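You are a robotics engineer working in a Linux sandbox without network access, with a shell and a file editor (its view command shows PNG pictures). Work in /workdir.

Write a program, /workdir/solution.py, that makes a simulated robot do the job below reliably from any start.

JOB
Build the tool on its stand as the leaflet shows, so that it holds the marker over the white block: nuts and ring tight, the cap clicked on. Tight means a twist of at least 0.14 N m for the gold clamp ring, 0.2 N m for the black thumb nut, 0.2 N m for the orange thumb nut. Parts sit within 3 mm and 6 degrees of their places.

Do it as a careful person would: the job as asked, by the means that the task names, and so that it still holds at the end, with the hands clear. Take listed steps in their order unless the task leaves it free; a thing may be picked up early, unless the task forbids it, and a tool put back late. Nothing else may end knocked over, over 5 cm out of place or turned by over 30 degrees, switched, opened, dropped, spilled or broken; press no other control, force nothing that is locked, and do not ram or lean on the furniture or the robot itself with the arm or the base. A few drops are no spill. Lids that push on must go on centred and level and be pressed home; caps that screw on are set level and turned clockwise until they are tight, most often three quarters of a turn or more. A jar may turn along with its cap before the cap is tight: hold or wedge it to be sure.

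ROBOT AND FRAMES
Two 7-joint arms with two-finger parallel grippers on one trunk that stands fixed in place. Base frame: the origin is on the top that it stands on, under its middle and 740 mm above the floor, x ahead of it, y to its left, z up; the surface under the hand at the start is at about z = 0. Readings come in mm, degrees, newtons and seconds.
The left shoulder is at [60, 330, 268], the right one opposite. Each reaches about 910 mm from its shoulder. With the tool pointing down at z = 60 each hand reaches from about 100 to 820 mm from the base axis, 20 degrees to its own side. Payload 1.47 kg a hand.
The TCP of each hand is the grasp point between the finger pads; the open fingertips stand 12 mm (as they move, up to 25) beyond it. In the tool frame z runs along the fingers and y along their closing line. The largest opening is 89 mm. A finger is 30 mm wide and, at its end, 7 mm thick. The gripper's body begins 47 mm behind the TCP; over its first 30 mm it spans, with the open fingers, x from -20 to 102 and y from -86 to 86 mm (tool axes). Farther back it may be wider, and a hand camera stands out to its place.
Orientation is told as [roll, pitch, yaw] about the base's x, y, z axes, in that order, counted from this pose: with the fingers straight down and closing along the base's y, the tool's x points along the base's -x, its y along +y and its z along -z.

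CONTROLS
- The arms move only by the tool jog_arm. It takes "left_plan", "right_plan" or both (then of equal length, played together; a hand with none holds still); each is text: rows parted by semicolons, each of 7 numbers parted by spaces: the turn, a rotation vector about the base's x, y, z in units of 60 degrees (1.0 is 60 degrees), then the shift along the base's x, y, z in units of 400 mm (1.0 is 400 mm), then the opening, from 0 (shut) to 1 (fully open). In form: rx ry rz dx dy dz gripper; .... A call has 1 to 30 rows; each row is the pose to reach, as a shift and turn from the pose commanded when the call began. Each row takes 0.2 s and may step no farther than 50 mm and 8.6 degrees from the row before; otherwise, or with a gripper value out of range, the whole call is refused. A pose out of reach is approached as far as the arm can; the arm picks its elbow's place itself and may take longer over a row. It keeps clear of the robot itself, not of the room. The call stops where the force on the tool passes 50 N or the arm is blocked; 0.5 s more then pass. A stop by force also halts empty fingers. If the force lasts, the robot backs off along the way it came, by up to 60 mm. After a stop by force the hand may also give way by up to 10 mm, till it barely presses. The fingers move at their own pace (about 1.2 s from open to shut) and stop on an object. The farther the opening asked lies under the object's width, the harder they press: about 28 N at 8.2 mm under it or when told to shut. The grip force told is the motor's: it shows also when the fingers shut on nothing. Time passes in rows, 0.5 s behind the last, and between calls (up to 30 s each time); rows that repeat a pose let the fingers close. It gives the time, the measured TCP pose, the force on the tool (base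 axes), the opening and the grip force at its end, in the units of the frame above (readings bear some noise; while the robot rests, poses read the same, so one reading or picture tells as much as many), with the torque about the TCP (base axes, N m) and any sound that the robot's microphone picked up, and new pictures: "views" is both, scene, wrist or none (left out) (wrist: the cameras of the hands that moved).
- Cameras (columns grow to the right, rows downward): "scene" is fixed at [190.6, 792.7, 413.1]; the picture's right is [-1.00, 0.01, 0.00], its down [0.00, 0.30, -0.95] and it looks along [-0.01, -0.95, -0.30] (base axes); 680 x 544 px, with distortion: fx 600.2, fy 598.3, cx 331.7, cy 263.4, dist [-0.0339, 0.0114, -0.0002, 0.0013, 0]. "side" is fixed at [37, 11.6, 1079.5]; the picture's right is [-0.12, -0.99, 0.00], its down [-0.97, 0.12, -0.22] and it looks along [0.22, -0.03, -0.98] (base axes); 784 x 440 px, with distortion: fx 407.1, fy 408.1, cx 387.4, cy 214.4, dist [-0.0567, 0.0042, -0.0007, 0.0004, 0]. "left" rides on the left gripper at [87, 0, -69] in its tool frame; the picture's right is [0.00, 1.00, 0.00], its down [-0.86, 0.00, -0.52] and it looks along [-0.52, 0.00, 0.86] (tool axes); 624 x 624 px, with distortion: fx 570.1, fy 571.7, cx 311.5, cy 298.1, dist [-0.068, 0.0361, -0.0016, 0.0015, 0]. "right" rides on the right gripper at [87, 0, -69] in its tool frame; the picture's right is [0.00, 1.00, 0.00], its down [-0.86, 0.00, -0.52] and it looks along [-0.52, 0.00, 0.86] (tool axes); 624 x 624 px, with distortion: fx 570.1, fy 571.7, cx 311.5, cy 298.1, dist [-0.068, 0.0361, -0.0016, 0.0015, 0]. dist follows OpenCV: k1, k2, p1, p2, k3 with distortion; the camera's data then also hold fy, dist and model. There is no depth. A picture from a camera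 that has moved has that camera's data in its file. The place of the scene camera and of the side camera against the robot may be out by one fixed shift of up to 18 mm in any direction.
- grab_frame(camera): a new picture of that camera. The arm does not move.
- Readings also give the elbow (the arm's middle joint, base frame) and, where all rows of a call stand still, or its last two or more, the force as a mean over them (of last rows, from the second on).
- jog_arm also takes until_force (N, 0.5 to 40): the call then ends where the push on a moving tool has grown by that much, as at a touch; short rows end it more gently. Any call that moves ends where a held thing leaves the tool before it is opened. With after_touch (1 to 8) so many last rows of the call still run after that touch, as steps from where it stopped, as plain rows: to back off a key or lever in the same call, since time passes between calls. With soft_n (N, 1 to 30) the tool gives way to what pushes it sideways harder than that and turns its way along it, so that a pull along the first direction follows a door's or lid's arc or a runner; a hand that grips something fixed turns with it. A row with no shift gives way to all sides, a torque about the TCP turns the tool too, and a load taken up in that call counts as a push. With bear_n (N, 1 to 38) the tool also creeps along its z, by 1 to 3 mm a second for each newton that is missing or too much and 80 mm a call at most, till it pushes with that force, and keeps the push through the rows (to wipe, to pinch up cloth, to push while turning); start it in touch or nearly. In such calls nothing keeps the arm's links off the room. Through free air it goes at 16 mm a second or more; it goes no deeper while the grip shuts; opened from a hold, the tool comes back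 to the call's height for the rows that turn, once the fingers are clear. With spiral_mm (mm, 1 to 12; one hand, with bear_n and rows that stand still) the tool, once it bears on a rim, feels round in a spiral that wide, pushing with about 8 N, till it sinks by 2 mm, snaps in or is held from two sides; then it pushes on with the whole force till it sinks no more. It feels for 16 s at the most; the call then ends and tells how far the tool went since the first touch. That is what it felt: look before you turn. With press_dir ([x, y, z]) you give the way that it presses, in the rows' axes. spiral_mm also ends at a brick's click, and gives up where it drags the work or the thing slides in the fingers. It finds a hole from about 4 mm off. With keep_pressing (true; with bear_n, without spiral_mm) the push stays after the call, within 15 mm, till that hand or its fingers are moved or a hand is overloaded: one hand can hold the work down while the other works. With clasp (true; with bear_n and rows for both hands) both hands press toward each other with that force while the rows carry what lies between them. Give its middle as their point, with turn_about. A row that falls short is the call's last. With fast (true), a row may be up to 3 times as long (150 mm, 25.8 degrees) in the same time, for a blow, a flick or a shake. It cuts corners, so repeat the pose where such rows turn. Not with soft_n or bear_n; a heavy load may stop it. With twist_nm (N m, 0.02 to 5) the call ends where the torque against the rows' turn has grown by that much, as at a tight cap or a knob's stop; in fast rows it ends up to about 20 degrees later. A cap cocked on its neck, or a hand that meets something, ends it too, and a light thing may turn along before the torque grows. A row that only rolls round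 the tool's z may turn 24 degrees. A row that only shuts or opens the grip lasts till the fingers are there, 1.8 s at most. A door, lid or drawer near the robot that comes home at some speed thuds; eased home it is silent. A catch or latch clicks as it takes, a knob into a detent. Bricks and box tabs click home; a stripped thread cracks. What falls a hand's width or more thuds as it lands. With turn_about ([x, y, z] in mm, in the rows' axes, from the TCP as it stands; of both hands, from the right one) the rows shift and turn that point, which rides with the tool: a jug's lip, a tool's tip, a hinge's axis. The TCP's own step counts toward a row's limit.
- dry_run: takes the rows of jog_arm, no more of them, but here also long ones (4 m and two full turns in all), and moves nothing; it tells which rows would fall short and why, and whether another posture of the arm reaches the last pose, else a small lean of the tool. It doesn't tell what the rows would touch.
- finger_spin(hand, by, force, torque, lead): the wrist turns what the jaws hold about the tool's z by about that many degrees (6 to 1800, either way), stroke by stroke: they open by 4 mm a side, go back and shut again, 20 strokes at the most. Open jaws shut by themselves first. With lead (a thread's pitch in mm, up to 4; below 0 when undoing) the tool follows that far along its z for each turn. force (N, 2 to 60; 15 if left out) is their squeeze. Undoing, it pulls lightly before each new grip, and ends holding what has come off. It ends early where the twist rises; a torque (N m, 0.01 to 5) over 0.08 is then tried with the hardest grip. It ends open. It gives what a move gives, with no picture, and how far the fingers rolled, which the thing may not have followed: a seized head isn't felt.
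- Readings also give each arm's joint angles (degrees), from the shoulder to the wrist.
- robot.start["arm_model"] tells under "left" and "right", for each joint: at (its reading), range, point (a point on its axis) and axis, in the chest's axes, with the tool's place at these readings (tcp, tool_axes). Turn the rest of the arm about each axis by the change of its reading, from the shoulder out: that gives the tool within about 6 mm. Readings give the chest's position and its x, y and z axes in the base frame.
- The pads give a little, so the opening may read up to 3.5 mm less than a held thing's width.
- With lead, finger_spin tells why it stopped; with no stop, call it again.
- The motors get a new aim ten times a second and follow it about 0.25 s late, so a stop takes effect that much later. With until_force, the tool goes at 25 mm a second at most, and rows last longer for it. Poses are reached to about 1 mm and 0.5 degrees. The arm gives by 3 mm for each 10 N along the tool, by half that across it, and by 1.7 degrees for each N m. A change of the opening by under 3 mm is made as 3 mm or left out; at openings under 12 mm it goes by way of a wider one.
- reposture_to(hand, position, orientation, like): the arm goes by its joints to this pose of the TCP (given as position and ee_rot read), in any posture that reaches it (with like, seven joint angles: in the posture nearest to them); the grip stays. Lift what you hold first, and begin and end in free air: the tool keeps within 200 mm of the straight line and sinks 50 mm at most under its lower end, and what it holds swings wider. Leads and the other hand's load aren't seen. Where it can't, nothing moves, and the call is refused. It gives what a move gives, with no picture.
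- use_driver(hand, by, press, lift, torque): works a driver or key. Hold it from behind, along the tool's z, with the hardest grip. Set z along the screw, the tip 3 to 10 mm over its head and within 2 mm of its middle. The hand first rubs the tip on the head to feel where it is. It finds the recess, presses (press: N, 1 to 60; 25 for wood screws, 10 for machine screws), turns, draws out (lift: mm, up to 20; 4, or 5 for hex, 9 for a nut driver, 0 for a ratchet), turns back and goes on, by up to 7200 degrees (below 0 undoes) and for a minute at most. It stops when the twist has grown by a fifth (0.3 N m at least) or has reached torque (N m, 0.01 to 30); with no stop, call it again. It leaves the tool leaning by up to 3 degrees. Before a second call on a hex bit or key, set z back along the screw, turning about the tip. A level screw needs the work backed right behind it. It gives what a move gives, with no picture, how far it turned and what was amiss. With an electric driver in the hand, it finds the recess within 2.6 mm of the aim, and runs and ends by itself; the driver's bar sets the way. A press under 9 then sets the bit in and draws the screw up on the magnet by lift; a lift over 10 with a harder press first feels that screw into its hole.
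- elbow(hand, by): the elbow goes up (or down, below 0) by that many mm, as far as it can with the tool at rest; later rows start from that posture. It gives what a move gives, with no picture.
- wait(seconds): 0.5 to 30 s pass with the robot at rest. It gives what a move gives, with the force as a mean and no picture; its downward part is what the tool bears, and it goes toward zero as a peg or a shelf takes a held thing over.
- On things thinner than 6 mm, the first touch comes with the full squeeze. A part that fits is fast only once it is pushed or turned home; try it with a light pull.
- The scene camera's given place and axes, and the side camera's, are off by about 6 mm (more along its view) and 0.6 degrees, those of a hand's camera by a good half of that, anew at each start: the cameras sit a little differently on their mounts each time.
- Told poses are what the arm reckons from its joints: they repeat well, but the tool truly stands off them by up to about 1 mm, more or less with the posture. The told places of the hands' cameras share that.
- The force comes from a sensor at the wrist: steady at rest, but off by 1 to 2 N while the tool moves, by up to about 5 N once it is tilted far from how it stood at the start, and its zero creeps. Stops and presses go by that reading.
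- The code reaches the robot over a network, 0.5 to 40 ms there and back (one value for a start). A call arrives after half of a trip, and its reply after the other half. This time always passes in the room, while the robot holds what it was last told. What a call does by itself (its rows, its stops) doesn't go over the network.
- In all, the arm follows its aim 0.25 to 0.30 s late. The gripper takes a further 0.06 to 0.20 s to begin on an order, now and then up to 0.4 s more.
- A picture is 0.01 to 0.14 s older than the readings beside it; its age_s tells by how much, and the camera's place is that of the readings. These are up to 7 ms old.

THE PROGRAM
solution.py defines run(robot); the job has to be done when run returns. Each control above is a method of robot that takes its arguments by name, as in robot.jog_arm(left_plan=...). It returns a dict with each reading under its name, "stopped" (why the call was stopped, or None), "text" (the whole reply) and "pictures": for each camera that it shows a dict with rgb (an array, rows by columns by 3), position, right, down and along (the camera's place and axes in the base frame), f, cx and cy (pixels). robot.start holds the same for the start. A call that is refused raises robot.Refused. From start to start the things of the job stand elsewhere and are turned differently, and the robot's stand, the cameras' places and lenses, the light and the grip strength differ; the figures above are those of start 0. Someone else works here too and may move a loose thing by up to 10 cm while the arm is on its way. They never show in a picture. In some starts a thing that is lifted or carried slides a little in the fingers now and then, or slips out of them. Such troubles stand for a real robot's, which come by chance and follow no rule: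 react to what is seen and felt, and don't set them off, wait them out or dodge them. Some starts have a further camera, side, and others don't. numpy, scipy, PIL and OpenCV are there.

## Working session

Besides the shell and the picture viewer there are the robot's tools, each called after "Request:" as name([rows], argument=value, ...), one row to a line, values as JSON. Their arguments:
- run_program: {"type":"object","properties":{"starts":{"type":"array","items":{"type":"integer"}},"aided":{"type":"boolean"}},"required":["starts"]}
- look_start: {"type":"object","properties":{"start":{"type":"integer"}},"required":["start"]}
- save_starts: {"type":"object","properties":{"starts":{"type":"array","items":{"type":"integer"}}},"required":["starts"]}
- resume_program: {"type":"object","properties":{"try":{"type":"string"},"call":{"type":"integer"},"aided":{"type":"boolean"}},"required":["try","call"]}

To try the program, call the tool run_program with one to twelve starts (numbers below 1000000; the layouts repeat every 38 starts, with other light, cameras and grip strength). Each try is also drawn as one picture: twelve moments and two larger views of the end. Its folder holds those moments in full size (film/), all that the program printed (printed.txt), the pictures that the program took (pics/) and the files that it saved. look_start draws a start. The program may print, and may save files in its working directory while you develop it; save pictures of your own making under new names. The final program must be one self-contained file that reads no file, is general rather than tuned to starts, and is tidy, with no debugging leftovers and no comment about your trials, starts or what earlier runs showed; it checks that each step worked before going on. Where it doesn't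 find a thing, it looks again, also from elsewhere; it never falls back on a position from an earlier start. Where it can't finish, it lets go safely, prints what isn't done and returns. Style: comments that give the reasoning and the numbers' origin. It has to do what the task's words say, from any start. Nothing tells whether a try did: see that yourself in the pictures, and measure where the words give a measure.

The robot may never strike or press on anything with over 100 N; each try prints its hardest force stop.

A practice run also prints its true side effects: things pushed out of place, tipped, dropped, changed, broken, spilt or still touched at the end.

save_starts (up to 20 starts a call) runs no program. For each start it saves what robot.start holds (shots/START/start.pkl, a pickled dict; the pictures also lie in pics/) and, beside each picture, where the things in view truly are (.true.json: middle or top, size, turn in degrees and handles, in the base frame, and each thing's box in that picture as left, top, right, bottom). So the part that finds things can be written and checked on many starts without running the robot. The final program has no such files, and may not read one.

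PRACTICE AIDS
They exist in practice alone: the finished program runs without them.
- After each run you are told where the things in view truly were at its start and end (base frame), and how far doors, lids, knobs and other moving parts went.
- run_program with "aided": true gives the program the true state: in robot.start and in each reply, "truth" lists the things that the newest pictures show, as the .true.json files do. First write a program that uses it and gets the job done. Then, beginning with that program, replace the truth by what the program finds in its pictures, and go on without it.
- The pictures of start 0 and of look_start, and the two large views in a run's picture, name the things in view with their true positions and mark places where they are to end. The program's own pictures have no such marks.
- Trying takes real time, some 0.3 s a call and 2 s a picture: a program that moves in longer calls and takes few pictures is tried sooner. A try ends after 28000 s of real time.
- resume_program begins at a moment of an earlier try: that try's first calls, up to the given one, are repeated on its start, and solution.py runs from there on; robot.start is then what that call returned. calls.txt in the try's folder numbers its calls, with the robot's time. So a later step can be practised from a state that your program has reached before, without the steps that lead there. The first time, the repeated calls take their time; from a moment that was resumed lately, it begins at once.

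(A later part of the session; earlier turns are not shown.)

```bash
cd /workdir && cat src/g_plan.py
```

```text
# ---------------------------------------------------------------- choosing grips

# The plain ways to hold a standing part: where along it, the fingertips' height over its
# base, the hand's yaws in its frame, its width between the pads, and a cost.
Grip = collections.namedtuple("Grip", "x tips yaws width cost", defaults=[0.0])
ACROSS, SQUARE, ANY = (0, 180), (0, 90, 180, 270), tuple(range(0, 360, 15))
GRIPS = {"mount": [Grip(0, 2.5, ANY, 55.6)],
         "block": [Grip(x, 12, ACROSS, 54, abs(x) / 50) for x in (0, -14, 14)],
         "post": [Grip(0, 48, SQUARE, 24.9)],
         "body": [Grip(18, 22, (0,), 17.7)],            # the strut, over the middle of its mass
         "black nut": [Grip(0, 7, (0,), 25.8)],
         "orange nut": [Grip(0, 6, (0,), 25.8)],
         "ring": [Grip(0, 2.5, (0,), 27.5)],
         # high, so that the palm stays over the rods and the stud; the second way hides the work from the camera
         "carriage": [Grip(-21, 18, (0,), 47.7), Grip(-21, 18, (180,), 47.7, 1.5)],
         "plate": [Grip(0, 3, ACROSS, 48), Grip(0, 3, (90, 270), 44)],
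         "rod": [Grip(x, 70, (0,), 6) for x in (-7, 7)],            # off the pads' middle, to clear the column
         "spring": [Grip(x, 18, (0,), 10.4) for x in (-6, 6)],
         "marker": [Grip(0, 72, (0,), 12.2)],
         "cap": [Grip(0, 24, ACROSS, 15.4)]}            # beside its clip
# More ways, which only do for moving a part out of a tight spot.
SPARE_GRIPS = {"block": [Grip(0, 22, (90, 270), 78.8, 2)],                  # by its sloping ends
               "carriage": [Grip(0, 10, (90, 270), 72.8, 1)],
               "body": [Grip(18, 22, (180,), 17.7), Grip(COLUMN_STUD, 73, (90, 270), 13.7, 2)],
               **{kind: [GRIPS[kind][0]._replace(x=x, cost=1) for x in (-8, 8)] for kind in DISCS}}
# A part that has fallen over is pinched at a slant, somewhere on this stretch of its axis.
WAISTS = {"post": (0, 75), "rod": (3, 92), "spring": (0, 34), "marker": (15, 121), "cap": (0, 47),
          "black nut": (5, 14.3), "orange nut": (5, 14.3), "ring": (0.5, 14.5)}
# A broad part that has tumbled is taken by opposite sides: a frame between them with its y across, and the width.
FLANKS = {"mount": [(pose(0, 0, 5, yaw), 55.6) for yaw in range(0, 180, 30)],
          "block": [(pose(0, 0, 16), 54), (pose(0, 3.5, 20.1, roll=90), 40.2)],
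          "body": [(pose(76, 0, 12, 90), 50.7), (pose(COLUMN_STUD, 0, 80, 90), 13.7)],
          "carriage": [(pose(-25.2, 0, 15), 47.7), (pose(-25.2, 0, 14.85, roll=90), 29.7), (pose(0, 0, 15, 90), 72.8)],
          "plate": [(pose(0, 0, 6), 48), (pose(0, 0, 6, 90), 44)]}

APPROACH = 115.0    # from this far back the camera has the part near the middle of its picture
RELEASE = 8.0       # the fingers let go by 4 mm a side
VIEW_GAP = 40.0     # with this much air under it, a held part doesn't hide its place from the camera
EASY = 5.5          # a plan that costs more has a joint near its end or a finger close to something
RELAY = 4.0         # the cost of putting a part down and taking it up anew
TURN = 30.0         # and that of each further turn that a tumbled part needs
STEEP = -0.47       # a tool that is over 62 degrees off the upright has its wrist on the table

# A way to take a part. start is the part's pose, hold its pose in the tool frame, and pitch the tool's
# slant against its axis (above 0 the camera rises). With grazing, the fingertips go down to the floor.
# A part that can't be righted in one go is left in the attitude halfway.
Pick = collections.namedtuple("Pick", "cost start hold width pitch grazing halfway hand opening",
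                              defaults=(False, None, None, None))


def hold_of(grip, yaw, pitch=0.0):
    """The part's pose in the tool frame.

    A leaning pad must still reach down at the part's middle, or it would squeeze a round part out. So it
    is moved along until its low corner hangs only 3 mm lower than that, and 2.5 mm over the floor at least.
    """
    along = 15.5 * np.sign(pitch) - 3 / np.sin(np.radians(pitch)) if pitch else 0
    tips = tool_pose((grip.x, 0, max(grip.tips, 5.5 * bool(pitch))), yaw, pitch)
    return inverse(tips @ pose(x=along, z=-fingertip(grip.width)))


def floor_under(shape, T):
    return max(carry(T, shape.skin)[:, 2].min(), 0)


def plain_grips(kind, start, grips, pitches):
    """Groups of picks; those of a group differ only in the side from which a round part is taken."""
    for grip, pitch in itertools.product(grips, pitches):
        for yaw in grip.yaws:
            yield [Pick(grip.cost + abs(pitch) / 10 + (kind == "cap" and spin != 0), start @ pose(yaw=spin),
                        hold_of(grip, yaw, pitch), grip.width, pitch) for spin in (ANY if kind in ROUND else (0,))]


def pinches(kind, start, pitches):
    """Groups of picks across a fallen part's axis.

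    The pads reach 12 mm past the axis, or 5, or down to 1 mm over the floor; a post's flat faces
    also give a hold short of the axis. The longer the stretch between the pads (the bite),
    the less the part can swivel.
    """
    width, (low, high), floor = GRIPS[kind][0].width, WAISTS[kind], floor_under(SHAPES[kind], start)
    pads, tip, axis = hand_boxes(width)[:2], fingertip(width), np.outer(np.arange(low, high, 0.5), (0, 0, 1))
    depths, flat = ((12, 5, -3), 9) if kind == "post" else ((12, 5), 0)
    ends = [start, start @ pose(z=low + high, pitch=180)] if kind in EITHER_END else [start]
    starts = [end @ pose(yaw=spin) for end in ends for spin in range(0, 360, 90 if kind == "post" else 30)]
    overhang = 8 / (high - low)     # where only an end is free, the pads' sides take its last 7 mm
    for pitch, share in itertools.product(pitches, (0.5,) if kind in DISCS else (-overhang, 0.2, 0.5, 0.8, 1 + overhang)):
        slant, group = tool_pose((0, 0, low + share * (high - low)), 0, pitch), []
        for at in starts:
            _, askew, upward = (at @ slant)[2, :3]
            for deepest in depths if upward < STEEP and abs(askew) < 0.6 else ():
                options = []
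                for x in (0, -5, 5, -10, 10):
                    T = at @ slant @ pose(x=x, z=-tip)
                    room = (lowest(pads, T) - floor - 1) / -upward
                    hold = inverse(backed(T, -min(room, deepest))) @ at
                    across, _, along = carry(hold, axis).T
                    bite = ((np.abs(across) < 14.5) & (along < tip + flat - 1) & (along > tip - 40)).sum() / 2
                    cost = (4 * (1 + upward) + 2 * abs(askew) + (20 - min(bite, 20)) / 10 + abs(share - 0.5)
                            + abs(x) / 50 + (12 - deepest) / 7)
                    options += [Pick(cost, at, hold, width, pitch, room < deepest, at)] * bool(bite >= 4.5)
                group += options[:1] + sorted(options[1:], key=lambda pick: pick.cost)[:1]
        yield group


@functools.cache
def turning_holds(kind):
    """The holds on a tumbled broad part, as picks without a start.

    A hold leaves the hand clear of the table in some of the part's rests, and so can turn it from one of
    them to another. Into the upright it tips by itself from 30 degrees, which spares the hand a flat slant.
    """
    shape, found = SHAPES[kind], []
    for (frame, width), side, pitch in itertools.product(FLANKS[kind], ACROSS, range(0, 360, 10)):
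        slant, boxes = frame @ pose(yaw=side, pitch=pitch), hand_boxes(width + 9)
        tipped = pose(pitch=np.clip(150 - tilt_of(slant), 0, 30)) @ pose(yaw=-np.degrees(np.arctan2(slant[1, 2], slant[0, 2])))
        attitudes, corners = np.array([tipped] + rests(kind)[1:]), box_corners(boxes)
        ups = attitudes[:, 2, :3]
        for depth, x in itertools.product((12, 7, 3), (0, -7, 7, -13, 13)):
            T = slant @ pose(x=x, z=depth - fingertip(width))
            room = (carry(T, corners) @ ups.T).min(0) - (shape.skin @ ups.T).min(0)
            fits = (room > 2) & (ups @ T[:3, 2] < STEEP) & (np.abs(ups @ T[:3, 1]) < 0.6)
            if fits.any() and box_gap(swept(boxes, APPROACH), T, shape.skin) > 2:
                found.append((fits, attitudes, Pick((12 - depth) / 4 + abs(x) / 7, None, inverse(T), width, pitch)))
    fits, turns = np.array([hold[0] for hold in found]), np.r_[0, np.full(len(ups) - 1, 9)]
    for _ in range(3):
        onward = np.where(fits, turns, 9)
        turns = np.minimum(turns, np.where(fits, onward.min(1)[:, None] + 1, 9).min(0))
    return [pick._replace(cost=pick.cost + TURN * left.min(), halfway=attitudes[left.argmin()])
            for (_, attitudes, pick), left in zip(found, onward) if left.min() < 9]


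def turning_grips(kind, start):
    """Groups of picks of a tumbled broad part. The steeper the tool, in taking and in leaving it, the better."""
    groups = collections.defaultdict(list)
    for pick in turning_holds(kind):
        _, askew, upward = pick.hold[:3, :3] @ start[2, :3]
        if upward < STEEP and abs(askew) < 0.6:
            cost = pick.cost + 8 * (1 + max(upward, pick.hold[2, :3] @ pick.halfway[2, :3]))
            groups[pick.hold[:3, :3].round(3).tobytes()].append(pick._replace(cost=cost, start=start))
    return groups.values()


def crowding(gap):
    """The cost of passing this close to something; 3 mm is what the errors of sight and arm may take."""
    return np.inf if gap < 1.5 else 4 * (1 - min(gap, 20) / 20) ** 2 + 6 * (gap < 3)


def room_cost(around, shape, start, hold, opening):
    """The cost of the tight places when the tool comes in along its z to a part, and leaves with it."""
    T, boxes = start @ inverse(hold), hand_boxes(opening)
    if (lowest(boxes[:2], T) < around.floor + 0.5 or lowest(boxes[4:], T) < around.floor + 4
            or box_gap(swept(boxes, APPROACH), inverse(hold), shape.skin) < 2):
        return np.inf
    gap = around.gap(swept(boxes, APPROACH), T)
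    # A part that stands free and leaves at a slant must also clear its neighbours on the way up.
    for distance in (80, 50, 25)[:3 if gap >= 1.5 and T[2, 2] > -0.99 and around.gap(shape.bounds, start) > 5 else 1]:
        gap = min(gap, around.gap(shape.bounds, backed(T, distance) @ hold))
    return crowding(gap)


def way_in(around, T, opening):
    """The cost and the posture for coming in to a tool pose along its z."""
    return around.posture([backed(T, APPROACH), T], opening)


def picks(hand, thing, start, seating, fineness=15):
    """The best pick of each group that this hand can make, cheapest first; their slants are so many degrees apart.

    For seating the part at once, a screw must be held along its axis, and the camera must stay high enough
    to see the place. What stands in the rack has to be drawn out along its axis.
    """
    kind = thing.kind
    if tilt_of(start) < 25 and (seating or start is thing.pose and thing.base):
        groups = plain_grips(kind, start, GRIPS[kind], [0])
    elif tilt_of(start) < 25:
        groups = plain_grips(kind, start, GRIPS[kind] + SPARE_GRIPS.get(kind, []), np.arange(-45, 46, fineness).clip(-40))
    elif seating:
        groups = pinches(kind, start, range(-15, 91, 15)) if kind in LONG else []
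    else:
        groups = pinches(kind, start, range(-165, 195, fineness)) if kind in WAISTS else turning_grips(kind, start)
    around = Surroundings(hand, [thing], later=True, floor=floor_under(thing.shape, start))
    found, strains = [], {}
    for group in groups:
        best = Pick(np.inf, None, None, None, None)
        for pick, (spare, penalty) in itertools.product(sorted(group, key=lambda pick: pick.cost), ((16, 0), (9, 1), (5, 3))):
            T = pick.start @ inverse(pick.hold)
            way, cost = T[:3, :3].round(3).tobytes(), pick.cost + penalty + hand.distrust(T)
            if cost + strains.get(way, 0) < best.cost and pick.width + spare < FULL_OPENING:
                cost += room_cost(around, thing.shape, pick.start, pick.hold, pick.width + spare)
                if cost < best.cost and way not in strains:
                    strains[way] = way_in(around, T, pick.width + spare)[0]
                if cost + strains.get(way, 0) < best.cost:
                    best = pick._replace(cost=cost + strains[way], hand=hand, opening=pick.width + spare)
        found += [best] * bool(best.hand)
    return sorted(found, key=lambda pick: pick.cost)


def best_seat(around, step, hold, opening):
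    """The cheapest of the step's yaws for a part held like this, as (cost, yaw, posture above the place)."""
    options, boxes = [(np.inf, None, None)], hand_boxes(opening)
    for yaw in step.yaws:
        seat = step.seat(yaw)
        T = shifted(seat, z=step.fall) @ inverse(hold)
        stops = [T] + [turned(T, swing, seat[:3, 3]) for swing in ((30, -30) if step.torque else ())]
        gap = min(lowest(boxes, T), *(around.gap(boxes, P) for P in stops + [shifted(T, z=step.entry / 2)]))
        # A place is known closely, so less room will do. The leaflet has the cap's clip at yaw 0.
        cost = crowding(gap + 2) / 2 + around.hand.distrust(T) + (step.kind == "cap") * abs(wrap(yaw)) / 90
        if gap > 1 and cost < min(option[0] for option in options):
            strain, joints = around.posture([shifted(T, z=step.entry + VIEW_GAP)] + stops, opening)
            options.append((cost + strain, yaw, joints))
    return min(options, key=lambda option: option[0])


def rests_of(kind, pick):
    """The attitudes in which a part is put down. Upright is best; a disc rights itself from 15 degrees."""
    if kind in FLANKS and pick.halfway is not None:
        return [pick.halfway]
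    tilts = [0] * (kind not in ("rod", "marker")) + [-15, 15] * (kind in DISCS) + [-90, 90] * (kind in WAISTS)
    return [pose(pitch=tilt) for tilt in tilts]


def free_spots(pick, thing, attitudes):
    """Poses on the table in which this pick can leave the part."""
    hand, shape, kind = pick.hand, thing.shape, thing.kind
    around = Surroundings(hand, [thing], later=True)
    x0, y0 = hand.cell.stand.pose[:2, 3]
    spots = np.array([(x, y) for x in np.arange(180, x0 + 240, 20) for y in y0 + np.arange(-420, 421, 20)])
    room = cKDTree(around.points[around.points[:, 2] < 220, :2]).query(spots)[0] - min(shape.radius, 50)
    # Best is a spot with room round it, near the stand, and about 420 mm from this shoulder.
    cost = room.clip(max=90) / -25 + norm(spots - (x0, y0)) / 300 + np.abs(norm(spots - hand.arm.shoulder[:2]) - 420) / 150
    chosen = []
    for spot in spots[room > 10][np.argsort(cost[room > 10])]:
        if len(chosen) < 8 and all(norm(spot - other) > 70 for other in chosen):
            chosen.append(spot)
    for attitude in attitudes:
        rest, tilt = centred(shape, attitude, np.zeros(3)), round(tilt_of(attitude))
        rest = shifted(rest, z=-carry(rest, shape.skin)[:, 2].min())
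        fall = max(1 - lowest(hand_boxes(pick.opening)[:2], rest @ inverse(pick.hold)), 0)
        if rest[2, :3] @ pick.hold[2, :3] > STEEP or fall > (13 if kind in DISCS else 6 if tilt else 1):
            continue
        for spot in chosen:
            options = []
            for T in (pose(*spot, 0, yaw) @ rest for yaw in range(0, 360, 30)):
                cost = room_cost(around, shape, shifted(T, z=fall), pick.hold, pick.opening) + crowding(around.gap(shape.bounds, T) - 7)
                options.append((cost + way_in(around, T @ inverse(pick.hold), pick.opening)[0] if cost < EASY else cost, T))
            easiest = sorted(options, key=lambda option: option[0])[:1 if kind in ROUND and not tilt else 3]
            yield from (T for cost, T in easiest if cost < EASY)


def come_to_rest(shape, T):
    """The pose of a part that is let go on the table a little off the upright."""
    return centred(shape, pose(yaw=yaw_of(T)), np.r_[carry(T, shape.middle)[:2], shape.middle[2]]) if 1 < tilt_of(T) < 35 else T


def plan(cell, step, starts, relays=2):
    """The best way to begin a step with one of the (thing, pose) starts, as (cost, thing, pick, spot).

    With a spot, the part is first moved there: away from its neighbours, to the other hand, or to turn it over.
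    """
    best = np.inf, None, None, None
    for (thing, start), hand in itertools.product(starts, cell.hands):
        around = Surroundings(hand, [thing], later=True)
        for pick in picks(hand, thing, start, seating=True):
            cost = pick.cost + abs(pick.pitch) / 60
            if cost < best[0]:
                cost += best_seat(around, step, pick.hold, pick.width + RELEASE)[0]
                best = min(best, (cost, thing, pick, None), key=lambda option: option[0])
    if best[0] < EASY or not relays:
        return best
    for fineness in (15, 5)[:relays]:       # a tight spot may leave room for just one slant
        options = sorted(((thing, pick) for (thing, start), hand in itertools.product(starts, cell.hands)
                          for pick in picks(hand, thing, start, False, fineness)), key=lambda option: option[1].cost)
        if options or best[2]:
            break
    for further in range(relays):
        tried = []
        for thing, pick in options[:24]:
            hopeful = pick.cost + RELAY * (further + 1) < best[0] and pick.cost < TURN * (further + 1)
            for spot in free_spots(pick, thing, rests_of(step.kind, pick)) if hopeful else ():
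                rest = come_to_rest(thing.shape, spot)
                if not any(alike(rest, other, 15, 10) for other in tried):
                    tried.append(rest)
                    onward = plan(cell, step, [(thing, rest)], further)[0]
                    best = min(best, (pick.cost + RELAY + onward, thing, pick, spot), key=lambda option: option[0])
                    # The longer the search has gone on, the less choosy it is.
                    if best[0] < pick.cost + (RELAY + 3) * (further + 1) + len(tried) / 3:
                        return best
    if best[2] is None and relays > 1:      # it is first brought into the open, or turned part of the way
        return next(((np.inf, thing, pick, spot) for thing, pick in options if pick.halfway is not None
                     for spot in free_spots(pick, thing, [pick.halfway])), best)
    return best
```

```bash
cd /workdir && cat src/h_job.py
```

```text
# ---------------------------------------------------------------- taking a part and putting it down

SHINY = ("rod", "spring")       # their glints mislead a close fit
CLOSE = (10, 6, 4, 3, 2, 2)     # reaches for a fit from close by
UP = (0.0, 0.0, 1.0)


def measure_hold(hand, view):
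    """Follow the load's sliding in the fingers. The model's own errors drop out, as only the change counts.

    One picture hardly tells down from aside, and a part slides the way that it is pulled; so
    down is tried first, and any other way must fit clearly better.
    """
    thing = hand.load
    if hand.seen is not None:
        T, support = max((fit(view, thing.shape, shifted(view.tool @ hand.seen, z=-slide), (0.03, 0.03, 3, 0.03, 0.03, 0.03))
                          for slide in (0, 3, 6)), key=lambda f: f[1])
        free, free_support = fit(view, thing.shape, T, (1.5, 0.5, 0.1, 0.3, 1, 1), CLOSE, axes=view.tool)
        if max(support, free_support) > 0.35:
            seen = inverse(view.tool) @ (free if free_support > support + 0.05 else T)
            hand.hold, hand.seen = seen @ inverse(hand.seen) @ hand.hold, seen
    thing.pose = view.tool @ hand.hold


def come_in(pick, thing):
    """Bring the open fingers round a part. It is measured from afar, and again with the fingertips just over it."""
    hand, cell = pick.hand, pick.hand.cell
    T = pick.start @ inverse(pick.hold)
    joints = way_in(Surroundings(hand, [thing], later=True), T, pick.opening)[1]
    hand.travel(backed(T, APPROACH), joints, opening=pick.opening)
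    hand.enter(-T[:3, 2])
    just_over = fingertip(pick.opening) - carry(pick.hold, thing.shape.skin)[:, 2].min() + 6
    for least in (0.5, 0.3)[:1 if thing.base else 2]:
        relocate(cell, hand.look(), thing, least)
        if not alike(thing.pose, pick.start, 10, 10):
            raise Trouble(f"the {thing.kind} has moved")
        T = thing.pose @ inverse(pick.hold)
        hand.move(backed(T, just_over))
    if hand.feel([shifted(T, z=3 * pick.grazing)], 8):
        raise Trouble(f"the fingers met something on the way to the {thing.kind}")
    if pick.grazing:
        # The floor is felt, as a millimetre matters here. The fingertips come forward as they shut.
        touched = hand.feel([shifted(T, z=-4)], 3, step=0.7)
        hand.move(shifted(hand.aim, z=0.7 + max(fingertip(pick.width) - fingertip(pick.opening), 0)) if touched else T)
        thing.pose = shifted(thing.pose, z=hand.pose[2, 3] - T[2, 3])


def take(pick, thing):
    hand = pick.hand
    hand.cell.make_way(hand)
    hand.pick, thing.pose = pick, pick.start
    come_in(pick, thing)
    hand.set_fingers(0)
    if not -4.5 < hand.width - pick.width < 3:
        thing.lost = True
        raise Trouble(f"the fingers closed to {hand.width:.0f} mm on the {thing.kind}")
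    # The pads have centred the part and turned it square, and it still rests where it did.
    hand.pick = pick._replace(start=thing.pose)
    hand.load, hand.held, hand.hold, hand.seen = thing, hand.width, inverse(hand.pose) @ thing.pose, None
    hand.hold[1, 3] = pick.hold[1, 3]
    if thing.kind not in SHINY:
        view, others = hand.look(), hand.cell.solids(without=[thing])
        lean = 0.01 if abs(wrap(tilt_of(thing.pose), 90)) < 1 else 2
        T, support = fit(view, thing.shape, view.tool @ hand.hold, (1, 1, 0.01, lean, lean, 1), CLOSE, others)
        hand.hold = inverse(view.tool) @ T if support > 0.4 else hand.hold
        T, support = fit(view, thing.shape, view.tool @ hand.hold, (1.5, 0.5, 0.1, 0.3, 1, 1), others=others, axes=view.tool)
        hand.seen = inverse(view.tool) @ T if support > 0.4 else None
    hand.leave()


def let_go(hand, opening, farther=0.0):
    hand.load = None
    hand.set_fingers(opening)
    hand.leave(farther)


def set_down(hand, spot):
    """Leave the load at a pose, on the table or where it was taken; a touch tells when it is down."""
    thing = hand.load
    T = shifted(spot @ inverse(hand.hold), z=max(1 - lowest(hand_boxes(hand.width)[:2], spot @ inverse(hand.hold)), 0))
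    hand.travel(backed(T, APPROACH), way_in(Surroundings(hand, later=True), T, hand.pick.opening)[1])
    hand.enter(-T[:3, 2])
    before = hand.hold
    measure_hold(hand, hand.look())
    T = T @ before @ inverse(hand.hold)
    over = shifted(T, z=6)
    hand.move(backed(over, 40))
    if not hand.feel([over], 6):
        hand.feel([shifted(T, z=-5)], 3, step=1)
    thing.pose = come_to_rest(thing.shape, shifted(spot, *(hand.pose @ hand.hold - spot)[:2, 3]))
    # It must be sought anew if it has some way to fall, or if it is a broad part that was turned over.
    thing.lost = (hand.pose @ hand.hold)[2, 3] > spot[2, 3] + 7 or thing.kind in FLANKS and hand.pick.halfway is not None
    let_go(hand, hand.pick.opening)


def fetch(cell, step):
    """Get a part for the step into a hand that can seat it. Returns that hand."""
    for _ in range(6):
        _, thing, pick, spot = plan(cell, step, [(t, t.pose) for t in cell.all_of(step.kind) if not t.placed])
        if pick is None:
            break
        pick.hand.failures.append(pick.start @ inverse(pick.hold))      # in case this comes to nothing
        take(pick, thing)
        if spot is None:
            return pick.hand
        thing.base = None
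        set_down(pick.hand, spot)
        if thing.lost:
            find(cell, thing)
    raise Trouble(f"no way to take the {step.kind}")


# ---------------------------------------------------------------- working at the stand

def measure_work(cell, view, part):
    """Measure the stand with all that is on it, which takes out the arm's own error in this posture.

    Heights are better known than seen. The part that matters next has some play of its own, so it
    is then measured by itself; a start to one side, where a twist may have dragged it, must fit clearly better.
    """
    stand, work = cell.stand, [t for t in cell.known() if t.placed]
    cell.move(stand, fit(view, stand.shape, stand.pose, (1.5, 1.5, 0.01, 0.01, 0.01, 0.3), (8, 5, 3, 2),
                         cell.solids(without=[stand] + work), riders=[(t.shape, t.pose) for t in work if t.kind != "spring"])[0])
    if part is not stand:
        free = 0.5, 0.5, 0.01, 0.05, 0.05, 0.01 if part.kind in ROUND else 0.5
        fits = [fit(view, part.shape, shifted(part.pose, *aside * stand.pose[:3, 1]), free, (8, 5, 3, 2), cell.solids(without=[part]))
                for aside in (0, -1.5, 1.5)]
        cell.move(part, fits[np.argmax([support for _, support in fits] + np.array([0.1, 0, 0]))][0])


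def go_over(hands, step, holds, opening):
    """Bring the best of the hands over the step's place, and look. Returns the hand, its hold, the yaw and the view."""
    options = [(*best_seat(Surroundings(hand, [step.thing], later=True), step, hold, opening), hand, hold)
               for hand in hands for hold in holds]
    # A hand that is parked has a long way to come.
    _, yaw, joints, hand, hold = min(options, key=lambda o: o[0] + norm(o[3].pose[:2, 3] - step.seat(0)[:2, 3]) / 250)
    if yaw is None:
        raise Trouble(f"no room for a hand at the place of the {step.kind}")
    T = shifted(step.seat(yaw), z=step.fall) @ inverse(hold)
    step.tried = hand, T
    hand.cell.make_way(hand)
    hand.travel(shifted(T, z=step.entry + VIEW_GAP), joints, opening=None if hand.load else opening)
    hand.enter(UP)
    return hand, hold, yaw, hand.look()


def height_over(hand, seat):
    return (inverse(seat) @ hand.pose @ hand.hold)[2, 3]


# A hole's chamfer draws a part in from about 1.3 mm off; these shifts leave no gap out to 4 mm.
ASIDE = np.r_[[(0, 0, 0)], hoop(1.6, 0, 6), hoop(3.1, 0, 12)]


def lower(hand, step, seat, height):
    """Slide the load down its guide from a height until it rests.

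    Where it catches on a rim, it is lifted and tried again a little aside. At a narrows, the hand
    feels round for the way in. Where it sticks in between, the guide draws the hand into line.
    """
    def at(height):
        return shifted(seat, *ASIDE[catches]) @ pose(z=height) @ inverse(hand.hold)

    def near(marks, height):
        return any(abs(height - mark) <= 4.5 for mark in marks)

    rest, catches, jams = step.rest + step.fall, 0, 0
    # A rod or spring may have slid unseen in the fingers, and a nut has yet to find its thread.
    low_enough = rest + (7 if step.kind in SHINY else 4.5 if step.torque else 2.5)
    while catches < len(ASIDE) and jams < 5:
        hand.move(at(height + 3), within=np.inf)
        # A stop comes 0.3 s late, so the rows are short wherever a touch is likely.
        heights = np.arange(rest - (0 if step.fall else 4.4), height + 2, 1.25)[::-1]
        hand.feel([at(h) for h in heights if near((*step.rims, *step.narrows, rest), h)], 6, step=40)
        height = height_over(hand, seat)
        if height > low_enough:
            measure_hold(hand, hand.look())
            if near(step.rims, height):
                catches += 1
            elif near(step.narrows, height):
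                hand.bear(8, 2, spiral_mm=2.5)
                catches, jams = 0, jams + 1
            else:
                hand.bear(10, 4, soft_n=2)
                seat, catches, jams = shifted(seat, *(hand.pose @ hand.hold - seat)[:2, 3]), 0, jams + 1
            height = height_over(hand, seat)
        if height <= low_enough:
            return
    raise Trouble(f"the {step.kind} does not go in")


def swing(hand, T, thing):
    """Room to roll the hand about an upright tool pose: the turn to the start of a stroke, and the stroke (degrees)."""
    around, boxes = Surroundings(hand, [thing]), swept(hand_boxes(GRIPS[thing.kind][0].width + RELEASE), 10)
    least, ends = min(around.gap(boxes, T) - 0.5, 4), []
    sense = hand.arm.axes[6] @ hand.arm.home[:3, 2]     # the two arms' last joints count in opposite ways
    for way in (-5, 5):
        turn = 0
        while (abs(turn) < 180 and abs(hand.joints[6] - sense * (turn + way)) < 168
               and around.gap(boxes, turned(T, turn + way, T[:3, 3])) >= least):
            turn += way
        ends.append(turn)
    stroke = min(ends[1] - ends[0], 180)
    if stroke < 20:
        raise Trouble(f"no room to turn the {thing.kind}")
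    return np.clip(stroke / 2, ends[0] + stroke, ends[1]), stroke


def rolled_from(hand, T):
    """How far the hand has rolled clockwise from the tool pose T."""
    return (yaw_of(T) - yaw_of(hand.pose) + 90) % 360 - 90


def regrip(hand, T, width):
    """Open, roll back to the tool pose T, and grip again. A row that only rolls may turn by 24 degrees."""
    angle = rolled_from(hand, T)
    rows = [hand.aim] + [T @ pose(yaw=left) for left in np.linspace(angle, 0, int(abs(angle) / 23) + 2)]
    hand.jog([(P, width + RELEASE) for P in rows] + [(T, 0)])


def start_thread(hand, step, seat, height):
    """Set a nut on its thread and turn it under a light push, until it holds against a pull."""
    begin, stroke = swing(hand, seat @ inverse(hand.hold), hand.load)
    seat, zero = turned(seat, begin, seat[:3, 3]), hand.reading("force")[2]
    for again in range(5):
        lower(hand, step, seat, height)
        if again or height_over(hand, seat) > step.rest + 1.3:
            hand.bear(8, 2, spiral_mm=3)
        hand.roll(stroke, 12, bear_n=5)
        level, height = hand.pose, height_over(hand, seat)
        # A stud holds back at once; the ring's holder rides on the springs and takes the longer lift.
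        for lift in (2.5, 6):
            hand.move(shifted(level, z=lift), 2, np.inf)
            if zero - hand.reading("force")[2] > 2:
                hand.move(level)
                step.turned = stroke
                return
        hand.roll(-stroke, 12)
    raise Trouble(f"the {step.kind} does not take its thread")


def install(hand, step):
    """Put the load on its place and let go."""
    opening = hand.pick.width + RELEASE
    _, _, yaw, view = go_over([hand], step, [hand.hold], opening)
    measure_hold(hand, view)
    measure_work(hand.cell, view, step.base.thing)
    (start_thread if step.torque else lower)(hand, step, step.seat(yaw), step.entry + 7)
    step.note(hand.load, yaw)
    let_go(hand, opening, 20)


def reach(cell, step, holds, opening, part=None):
    """Bring an empty hand over a part that is on its place. Returns the hand and the tool pose for the hold."""
    hand, hold, yaw, view = go_over(cell.hands, step, holds, opening)
    measure_work(cell, view, part or step.base.thing)
    return hand, step.thing.pose @ pose(yaw=yaw) @ inverse(hold)


def enclose(hand, T):
    """Go down to T with open fingers."""
    hand.move(shifted(T, z=25))
    if hand.feel([T], 8):
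        raise Trouble("the fingers met something at the stand")


def tighten(cell, step):
    """Run a nut down stroke by stroke; once it is snug, go on by 3 degrees at a time and read the twist at rest.

    The threads advance 1 mm a turn. The twist is taken to 1.6 times what is asked, as a reading may be 0.05 N m off.
    A weak grip slips before that, with a peak of the twist every 30 degrees. Then three readings must
    reach what is asked, and brisk strokes, in which the pads hold a little more, give the margin.
    """
    thing, grip = step.thing, GRIPS[step.kind][0]
    hand, T = reach(cell, step, [hold_of(grip, 0)], grip.width + RELEASE)
    begin, stroke = swing(hand, T, thing)
    T = turned(T, begin, T[:3, 3])
    enclose(hand, shifted(T, z=max(step.rest - step.turned / 360, 0)))
    zero, twists = hand.reading("torque")[2], []

    def new_grip():
        regrip(hand, shifted(T, z=max(step.rest - step.turned / 360, 0)), grip.width)
        if abs(hand.width - grip.width) > 4:
            step.undo()
            raise Trouble(f"the {step.kind} is not on its thread")

    def reached(share, count=1):
        return sum(twist >= share * step.torque for twist in twists) >= count

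    while not reached(1.6) and len(twists) < 40 and step.turned < 360 * (step.rest + 4):
        new_grip()
        if twists:
            while not reached(1.6) and rolled_from(hand, T) < min(stroke, 60) - 3:
                hand.roll(3, 1.5)
                twists.append(hand.reading("torque")[2] - zero)
            twists = twists if max(twists[-10:]) > 0.09 else []
        else:       # fast while it surely has 2 mm left to go
            pace = 24 if step.turned + stroke < 360 * (step.rest - 2) else 8
            twists = [0.1] if hand.roll(stroke, pace, twist_nm=0.1) else []
        step.turned += rolled_from(hand, T)
    step.turned = 360 * step.rest
    for _ in range(0 if reached(1.6) else 3):
        new_grip()
        hand.roll(min(stroke, 96), 24)
    let_go(hand, grip.width + RELEASE, 20)
    if not (reached(1.6) or reached(1.05, 3)):
        raise Trouble(f"the {step.kind} does not get tight")


def press_home(cell, step):
    """Press on a slender part's top with shut fingers; the height at which it stops tells that it is in.

    The cap is pressed harder and harder until it is heard to snap on.
    """
    top = step.thing.shape.edges[:, 2].max()
    hand, T = reach(cell, step, [inverse(tool_pose((0, 0, top + fingertip(0)), 0))], 0)
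    if not hand.feel([shifted(T, z=12)], 5, step=5):
        hand.feel([shifted(T, z=-6)], 4, step=1)
    for force in step.presses if -5 < hand.pose[2, 3] - T[2, 3] < 15 else ():
        if not any("snap" in sound for sound in cell.sounds[step.begun:]):
            hand.bear(force, 8)
    height = hand.pose[2, 3] - T[2, 3]
    hand.leave()
    if abs(height) > 3:
        step.undo()
        raise Trouble(f"the top of the {step.kind} is {height:.0f} mm off")
    if step.kind == "cap" and not any("snap" in sound for sound in cell.sounds[step.begun:]):
        raise Trouble("the cap has not clicked")


def sits(cell, step, view, height=0.0):
    """Whether a picture shows the part on its place, or so much higher."""
    measure_work(cell, view, step.base.thing)
    shape, T = step.thing.shape, shifted(step.thing.pose, z=height)
    if step.kind == "spring":
        return polish([Clues(view, [], "spring", T[:3, 3])], shape, T, STANDING, (1, 0.7))[0] > 0.15
    seen, support = fit(view, shape, T, (0.5, 0.5, 3, 2, 2, 2), CLOSE, cell.solids(without=[step.thing]))
    return support > 0.45 and norm(carry(seen, shape.middle) - carry(T, shape.middle)) < 3


def check(cell, step):
    """Look at the part from where the hand is; if that leaves a doubt, from three more sides."""
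    hand = step.tried[0]
    if not (sits(cell, step, hand.look()) or any(sits(cell, step, view) for view in look_round([hand], step.thing.middle))):
        step.undo()
        raise Trouble(f"the {step.kind} does not show on its place")


def stayed(cell, step, thing):
    """Whether a part that was lost over its place has ended up on it."""
    if step.thing or thing.kind != step.kind or norm(thing.pose[:2, 3] - step.seat(0)[:2, 3]) > 10:
        return False
    step.note(thing, min(step.yaws, key=lambda yaw: norm(turn_between(step.seat(yaw), thing.pose))))
    views = look_round(cell.hands, thing.middle)
    if max(sum(sits(cell, step, view, height) for view in views) for height in {0, step.rest}) <= len(views) / 2:
        step.undo()
    return thing.placed


def true_up(cell, step):
    """Tightening the first nut drags the body round within the play of its holes, which would take the marker
    aside by up to 3 mm. While one nut alone holds the body, it can still be swung back by its column."""
    body, width = step.thing, 24
    for _ in range(4):
        hand, T = reach(cell, step, [inverse(tool_pose((COLUMN_STUD, 0, 94), yaw)) for yaw in ACROSS], width + RELEASE, body)
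        # The aim is 0.6 mm past the line, as the ring will drag the carriage back by twice that.
        error = 0.6 - carry(inverse(cell.stand.pose) @ body.pose, (CARRIAGE_AT + HOLDER, 0, 0))[1]
        if abs(error) < 0.9:
            break
        enclose(hand, T)
        hand.set_fingers(0)
        # The column is two thirds as far from the nut as the marker is; the arm gives by a millimetre.
        shift = (error * 2 / 3 + np.sign(error)) * cell.stand.pose[:3, 1]
        hand.jog([(P, 0) for P in hand.rows([shifted(hand.aim, *shift)], 1)])
        let_go(hand, width + RELEASE)
    if hand.way_out:
        hand.leave()
```

```bash
cd /workdir && cat src/i_run.py src/a_head.py; cat dev/l.sh dev/mk.py dev/r1.py
```

```text
# ---------------------------------------------------------------- the job

class Step:
    """One part's place: a point and some yaws in the frame of the part that an earlier step has put on.

    rims are the heights over the seat at which the part may catch on its way down, and narrows
    those with under 0.7 mm of play. It is let go at the height rest, from where it is screwed
    or pressed home; or it falls the last bit.
    """

    def __init__(self, kind, base, place, yaws, rims, narrows=(), rest=0.0, fall=0.0, torque=0.0, presses=()):
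        self.kind, self.base, self.place, self.yaws = kind, base, place, yaws
        self.rims, self.narrows, self.entry = rims, narrows, max([*rims, *narrows])
        self.rest, self.fall, self.torque, self.presses = rest, fall, torque, presses
        self.thing = None       # the part, once it is on
        self.tried = None       # the hand and its pose at the last try
        self.turned = 0.0       # how far a nut has been run down
        self.begun = 0          # how many replies had come before this step
        self.truing = None      # the step whose part is to be trued up after this one

    def seat(self, yaw):
        return self.base.thing.pose @ pose(*self.place, yaw)

    def note(self, thing, yaw):
        """The part is on its place."""
        thing.pose, thing.base = self.seat(0 if thing.kind in ROUND else yaw), self.base.thing
        thing.placed, thing.lost, self.thing = True, False, thing

    def undo(self):
        """The part is not on its place after all."""
        self.thing.placed, self.thing.lost, self.thing.base = False, True, None
        self.thing, self.turned = None, 0.0


def leaflet(stand):
    """The steps in the leaflet's order. The heights follow from the parts' sizes and the depths of their holes."""
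    base = Step("stand", None, None, None, [0])
    base.thing = stand
    body = Step("body", base, (BODY_AT, 0, PLATE_TOP + 75), (0,), [20])
    nuts = [Step("black nut", base, (x, 0, 100.8), ANY, [6.2], rest=6.2, torque=0.2) for x in STUDS]
    nuts[0].truing = body
    carriage = Step("carriage", body, (CARRIAGE_AT, 0, 23.8), (0,), [75])
    marker = Step("marker", carriage, (HOLDER, 0, -29), ANY, [65], [28], presses=[6])
    rod_places = [(ROD_HOLE[0], side * ROD_HOLE[1]) for side in (-1, 1)]
    return [Step("mount", base, (PEG, 0, PLATE_TOP), ACROSS, [6]),
            Step("block", base, (PEG, 0, PLATE_TOP + 24.3), (0,), [9.5]),
            *(Step("post", base, (x, 0, PLATE_TOP), SQUARE, [STUD_TOP - PLATE_TOP]) for x in STUDS),
            body,
            *nuts,
            *(Step("rod", body, (*place, 4), ANY, [20], presses=[8]) for place in rod_places),
            carriage,
            *(Step("spring", body, (*place, 53.5), ANY, [45], fall=10) for place in rod_places),
            Step("plate", body, (COLUMN_STUD + 11, 0, 88.8), (0,), [19.2, 10]),
            Step("orange nut", body, (COLUMN_STUD, 0, 100.7), ANY, [6.6], rest=6.6, torque=0.2),
            marker,
            Step("ring", carriage, (HOLDER, 0, 30), ANY, [56], [32, 5.5], rest=2.5, torque=0.14),
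            Step("cap", marker, (0, 0, 99.5), ANY, [], [22], rest=4, presses=[20, 27, 34])]


def recover(cell):
    """After trouble: get out of any tight place, and put a load back where it was taken."""
    for hand in cell.hands:
        for _ in range(3):
            try:
                if hand.way_out and hand.load:
                    hand.leave()
                elif hand.way_out:
                    let_go(hand, max(hand.opening, hand.width + RELEASE * (hand.opening == 0)))
                if hand.load:
                    set_down(hand, hand.pick.start)
                break
            except Trouble as why:
                print(why)


def do_step(cell, step):
    """Put a part on and make it fast. A part may slip or be moved at any time, so the step gets ten tries."""
    step.begun = len(cell.sounds)
    for hand in cell.hands:
        hand.failures.clear()
    for _ in range(10):
        for thing in cell.things:
            if thing.lost and not stayed(cell, step, thing):
                find(cell, thing)
        step.tried = None
        try:
            if not step.thing:
                install(fetch(cell, step), step)
            if step.torque:
                tighten(cell, step)
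            if step.presses:
                press_home(cell, step)
            elif step.tried:
                check(cell, step)
            if step.truing:
                true_up(cell, step.truing)
            return
        except Trouble as why:
            print(why)
            if step.tried and "slipped" not in str(why):
                step.tried[0].failures.append(step.tried[1])
            recover(cell)
    raise Trouble(f"the {step.kind} could not be put on")


def run(robot):
    cell, left = Cell(robot), None
    try:
        Survey(cell).run()
        left = leaflet(cell.stand)
        while left:
            do_step(cell, left[0])
            left.pop(0)
        print("The tool is built.")
    except Trouble as why:
        print(f"Giving up, as {why}. Not done:", ", ".join(step.kind for step in left) if left else "all")
    for hand in cell.hands:
        try:
            cell.make_way(hand)
        except Trouble as why:
            print(why)
"""Build the marker tool on its test stand, in the leaflet's order.

The hand cameras find every part by fitting a wire model of it to the edges in
their pictures. Each part is picked from above, measured again in the fingers,
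set on its place with a watch on the force, and then checked in a picture.

Units are mm, degrees and newtons. A pose is a 4 x 4 matrix. The sizes of the
parts, the gripper and the furniture were measured in close hand-camera
pictures taken from several sides.
"""
import collections
import functools
import itertools

import cv2
import numpy as np
from numpy.linalg import inv as inverse
from scipy import fft
from scipy.spatial import ConvexHull, cKDTree
from scipy.spatial.transform import Rotation


class Trouble(Exception):
    """A move or a check went wrong; the step may be tried again."""


class Blocked(Trouble):
    """The arm could not go the chosen way; another way may do."""


# ---------------------------------------------------------------- geometry

def pose(x=0.0, y=0.0, z=0.0, yaw=0.0, pitch=0.0, roll=0.0):
    T = np.eye(4)
    T[:3, :3] = Rotation.from_euler("xyz", [roll, pitch, yaw], degrees=True).as_matrix()
    T[:3, 3] = x, y, z
    return T


def carry(T, points):
    return np.asarray(points, float) @ T[:3, :3].T + T[:3, 3]


def shifted(T, x=0.0, y=0.0, z=0.0):
    """T moved along the base's axes."""
    out = T.copy()
    out[:3, 3] += x, y, z
    return out


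def twisted(T, twist, centre):
    """T turned about a point by twist[3:] (a rotation vector in radians) and moved by twist[:3]."""
    step = np.eye(4)
    step[:3, :3] = Rotation.from_rotvec(twist[3:]).as_matrix()
    step[:3, 3] = centre - step[:3, :3] @ centre + twist[:3]
    return step @ T


def turned(T, yaw, centre):
    """T turned about the upright through a point."""
    return twisted(T, np.array([0, 0, 0, 0, 0, np.radians(yaw)]), np.asarray(centre, float))


def turn_between(A, B):
    """The rotation vector (degrees, base axes) that takes A's axes to B's."""
    return Rotation.from_matrix(B[:3, :3] @ A[:3, :3].T).as_rotvec(degrees=True)


def yaw_of(T):
    return np.degrees(np.arctan2(T[1, 0], T[0, 0]))


def tilt_of(T):
    return np.degrees(np.arccos(np.clip(T[2, 2], -1, 1)))


def alike(A, B, distance, angle):
    return norm(A[:3, 3] - B[:3, 3]) < distance and norm(turn_between(A, B)) < angle


def wrap(angle, period=360.0):
    return (angle + period / 2) % period - period / 2


def norm(v):
    return np.linalg.norm(v, axis=-1)


def rectangle(x0, x1, y0, y1, z):
    return np.array([(x0, y0, z), (x1, y0, z), (x1, y1, z), (x0, y1, z)], float)


def hoop(r, z, count=16):
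    a = np.arange(count) * 2 * np.pi / count
    return np.c_[r * np.cos(a), r * np.sin(a), np.full(count, z)]


def skin_of(corners, gap):
    """Points all over the convex hull of some corners, about a gap apart."""
    points = []
    for triangle in corners[ConvexHull(corners).simplices]:
        count = int(norm(triangle - np.roll(triangle, 1, 0)).max() / gap) + 1
        i, j = np.triu_indices(count + 1)
        points.append(np.c_[i, j - i, count - j] / count @ triangle)
    points = np.concatenate(points)
    return np.r_[corners, points[np.unique((points / gap).round(), axis=0, return_index=True)[1]]]


def faces_of(corners):
    """The planes (outward normal, offset) of the convex hull of some points."""
    return np.unique(ConvexHull(corners).equations.round(4), axis=0)


def blocked(solids, points, eye, slack=0.3):
    """Which points are hidden from the eye by convex solids, each shrunk by the slack."""
    hidden = np.zeros(len(points), bool)
    for faces in solids:
        height = points @ faces[:, :3].T + faces[:, 3] + slack
        rate = (eye - points) @ faces[:, :3].T
        at = -height / np.where(rate == 0, 1e-9, rate)
        hidden |= np.where(rate >= 0, at, 1).min(1) > np.where(rate < 0, at, 0).max(1).clip(0)
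    return hidden


DOWN = pose(pitch=180)      # the tool's axes with the fingers straight down


def tool_pose(point, yaw, pitch=0.0):
    """Fingers down at a point; yaw is the way the hand's camera faces."""
    return pose(*point, yaw=yaw, pitch=pitch) @ DOWN

#!/bin/bash
# l.sh run from to [grep -v pattern]: compact log between two call numbers
awk "/#$2 /{f=1} /#$3 /{f=0} f" /workdir/runs/$1/log.txt | grep -v "genexpr${4:+\|$4}" | sed 's/head pan,tilt: \[[^]]*\]//; s/, /,/g; s/stopped in row/STOP/; s/(left hand): //; s/(right hand): //; s/the force on the tool changed by as.*/force/; s/; the commanded pose.*//' | ( [ -z "$M" ] && sed 's/ M \[[^]]*\]//' || cat ) | ( [ -z "$Q" ] && sed 's/ q [-0-9,]*//' || cat ) | cut -c1-${W:-200}
"""mk.py runner [last] [state.pkl]"""
import sys,glob,base64,ast,pickle
src=''.join(open(f).read() for f in sorted(glob.glob('/workdir/src/[a-y]_*.py')))+open('/workdir/dev/hooks.py').read()
last=int(sys.argv[2]) if len(sys.argv)>2 else 99
st=base64.b64encode(open(sys.argv[3],'rb').read()).decode() if len(sys.argv)>3 else ''
if st: print('resume at call',pickle.load(open(sys.argv[3],'rb'))['n'])
src+=f'\nLAST={last}\nSTATE={st!r}\n'+open('/workdir/dev/'+sys.argv[1]).read()
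ast.parse(src); open('/workdir/solution.py','w').write(src)

def run(robot):
    steps = []; D.robot = robot; D.done = 0
    try:
        if STATE:
            cell, steps = restore(robot, pickle.loads(base64.b64decode(STATE)))
        else:
            cell = Cell(robot); Survey(cell).run()
            steps = leaflet(cell.stand)
            for t in cell.things: log(t.kind, P(t.pose), 'LOST' * t.lost)
        D.steps = steps
        for k, step in list(enumerate(steps))[D.done:LAST]:
            snapshot(cell, steps, k); log('STEP', k, step.kind, 'at call', D.n)
            do_step(cell, step); D.done = k + 1
        print('built')
    except Exception as e:
        log(traceback.format_exc()); print('ENDED at step %d' % D.done, repr(e))
    if steps: snapshot(cell, steps, 'end')
    for h in cell.hands:
        log(h.side, h.mount[:3, 3], turn_between(np.eye(4), h.mount))
        if D.done == 17: cell.make_way(h)
```

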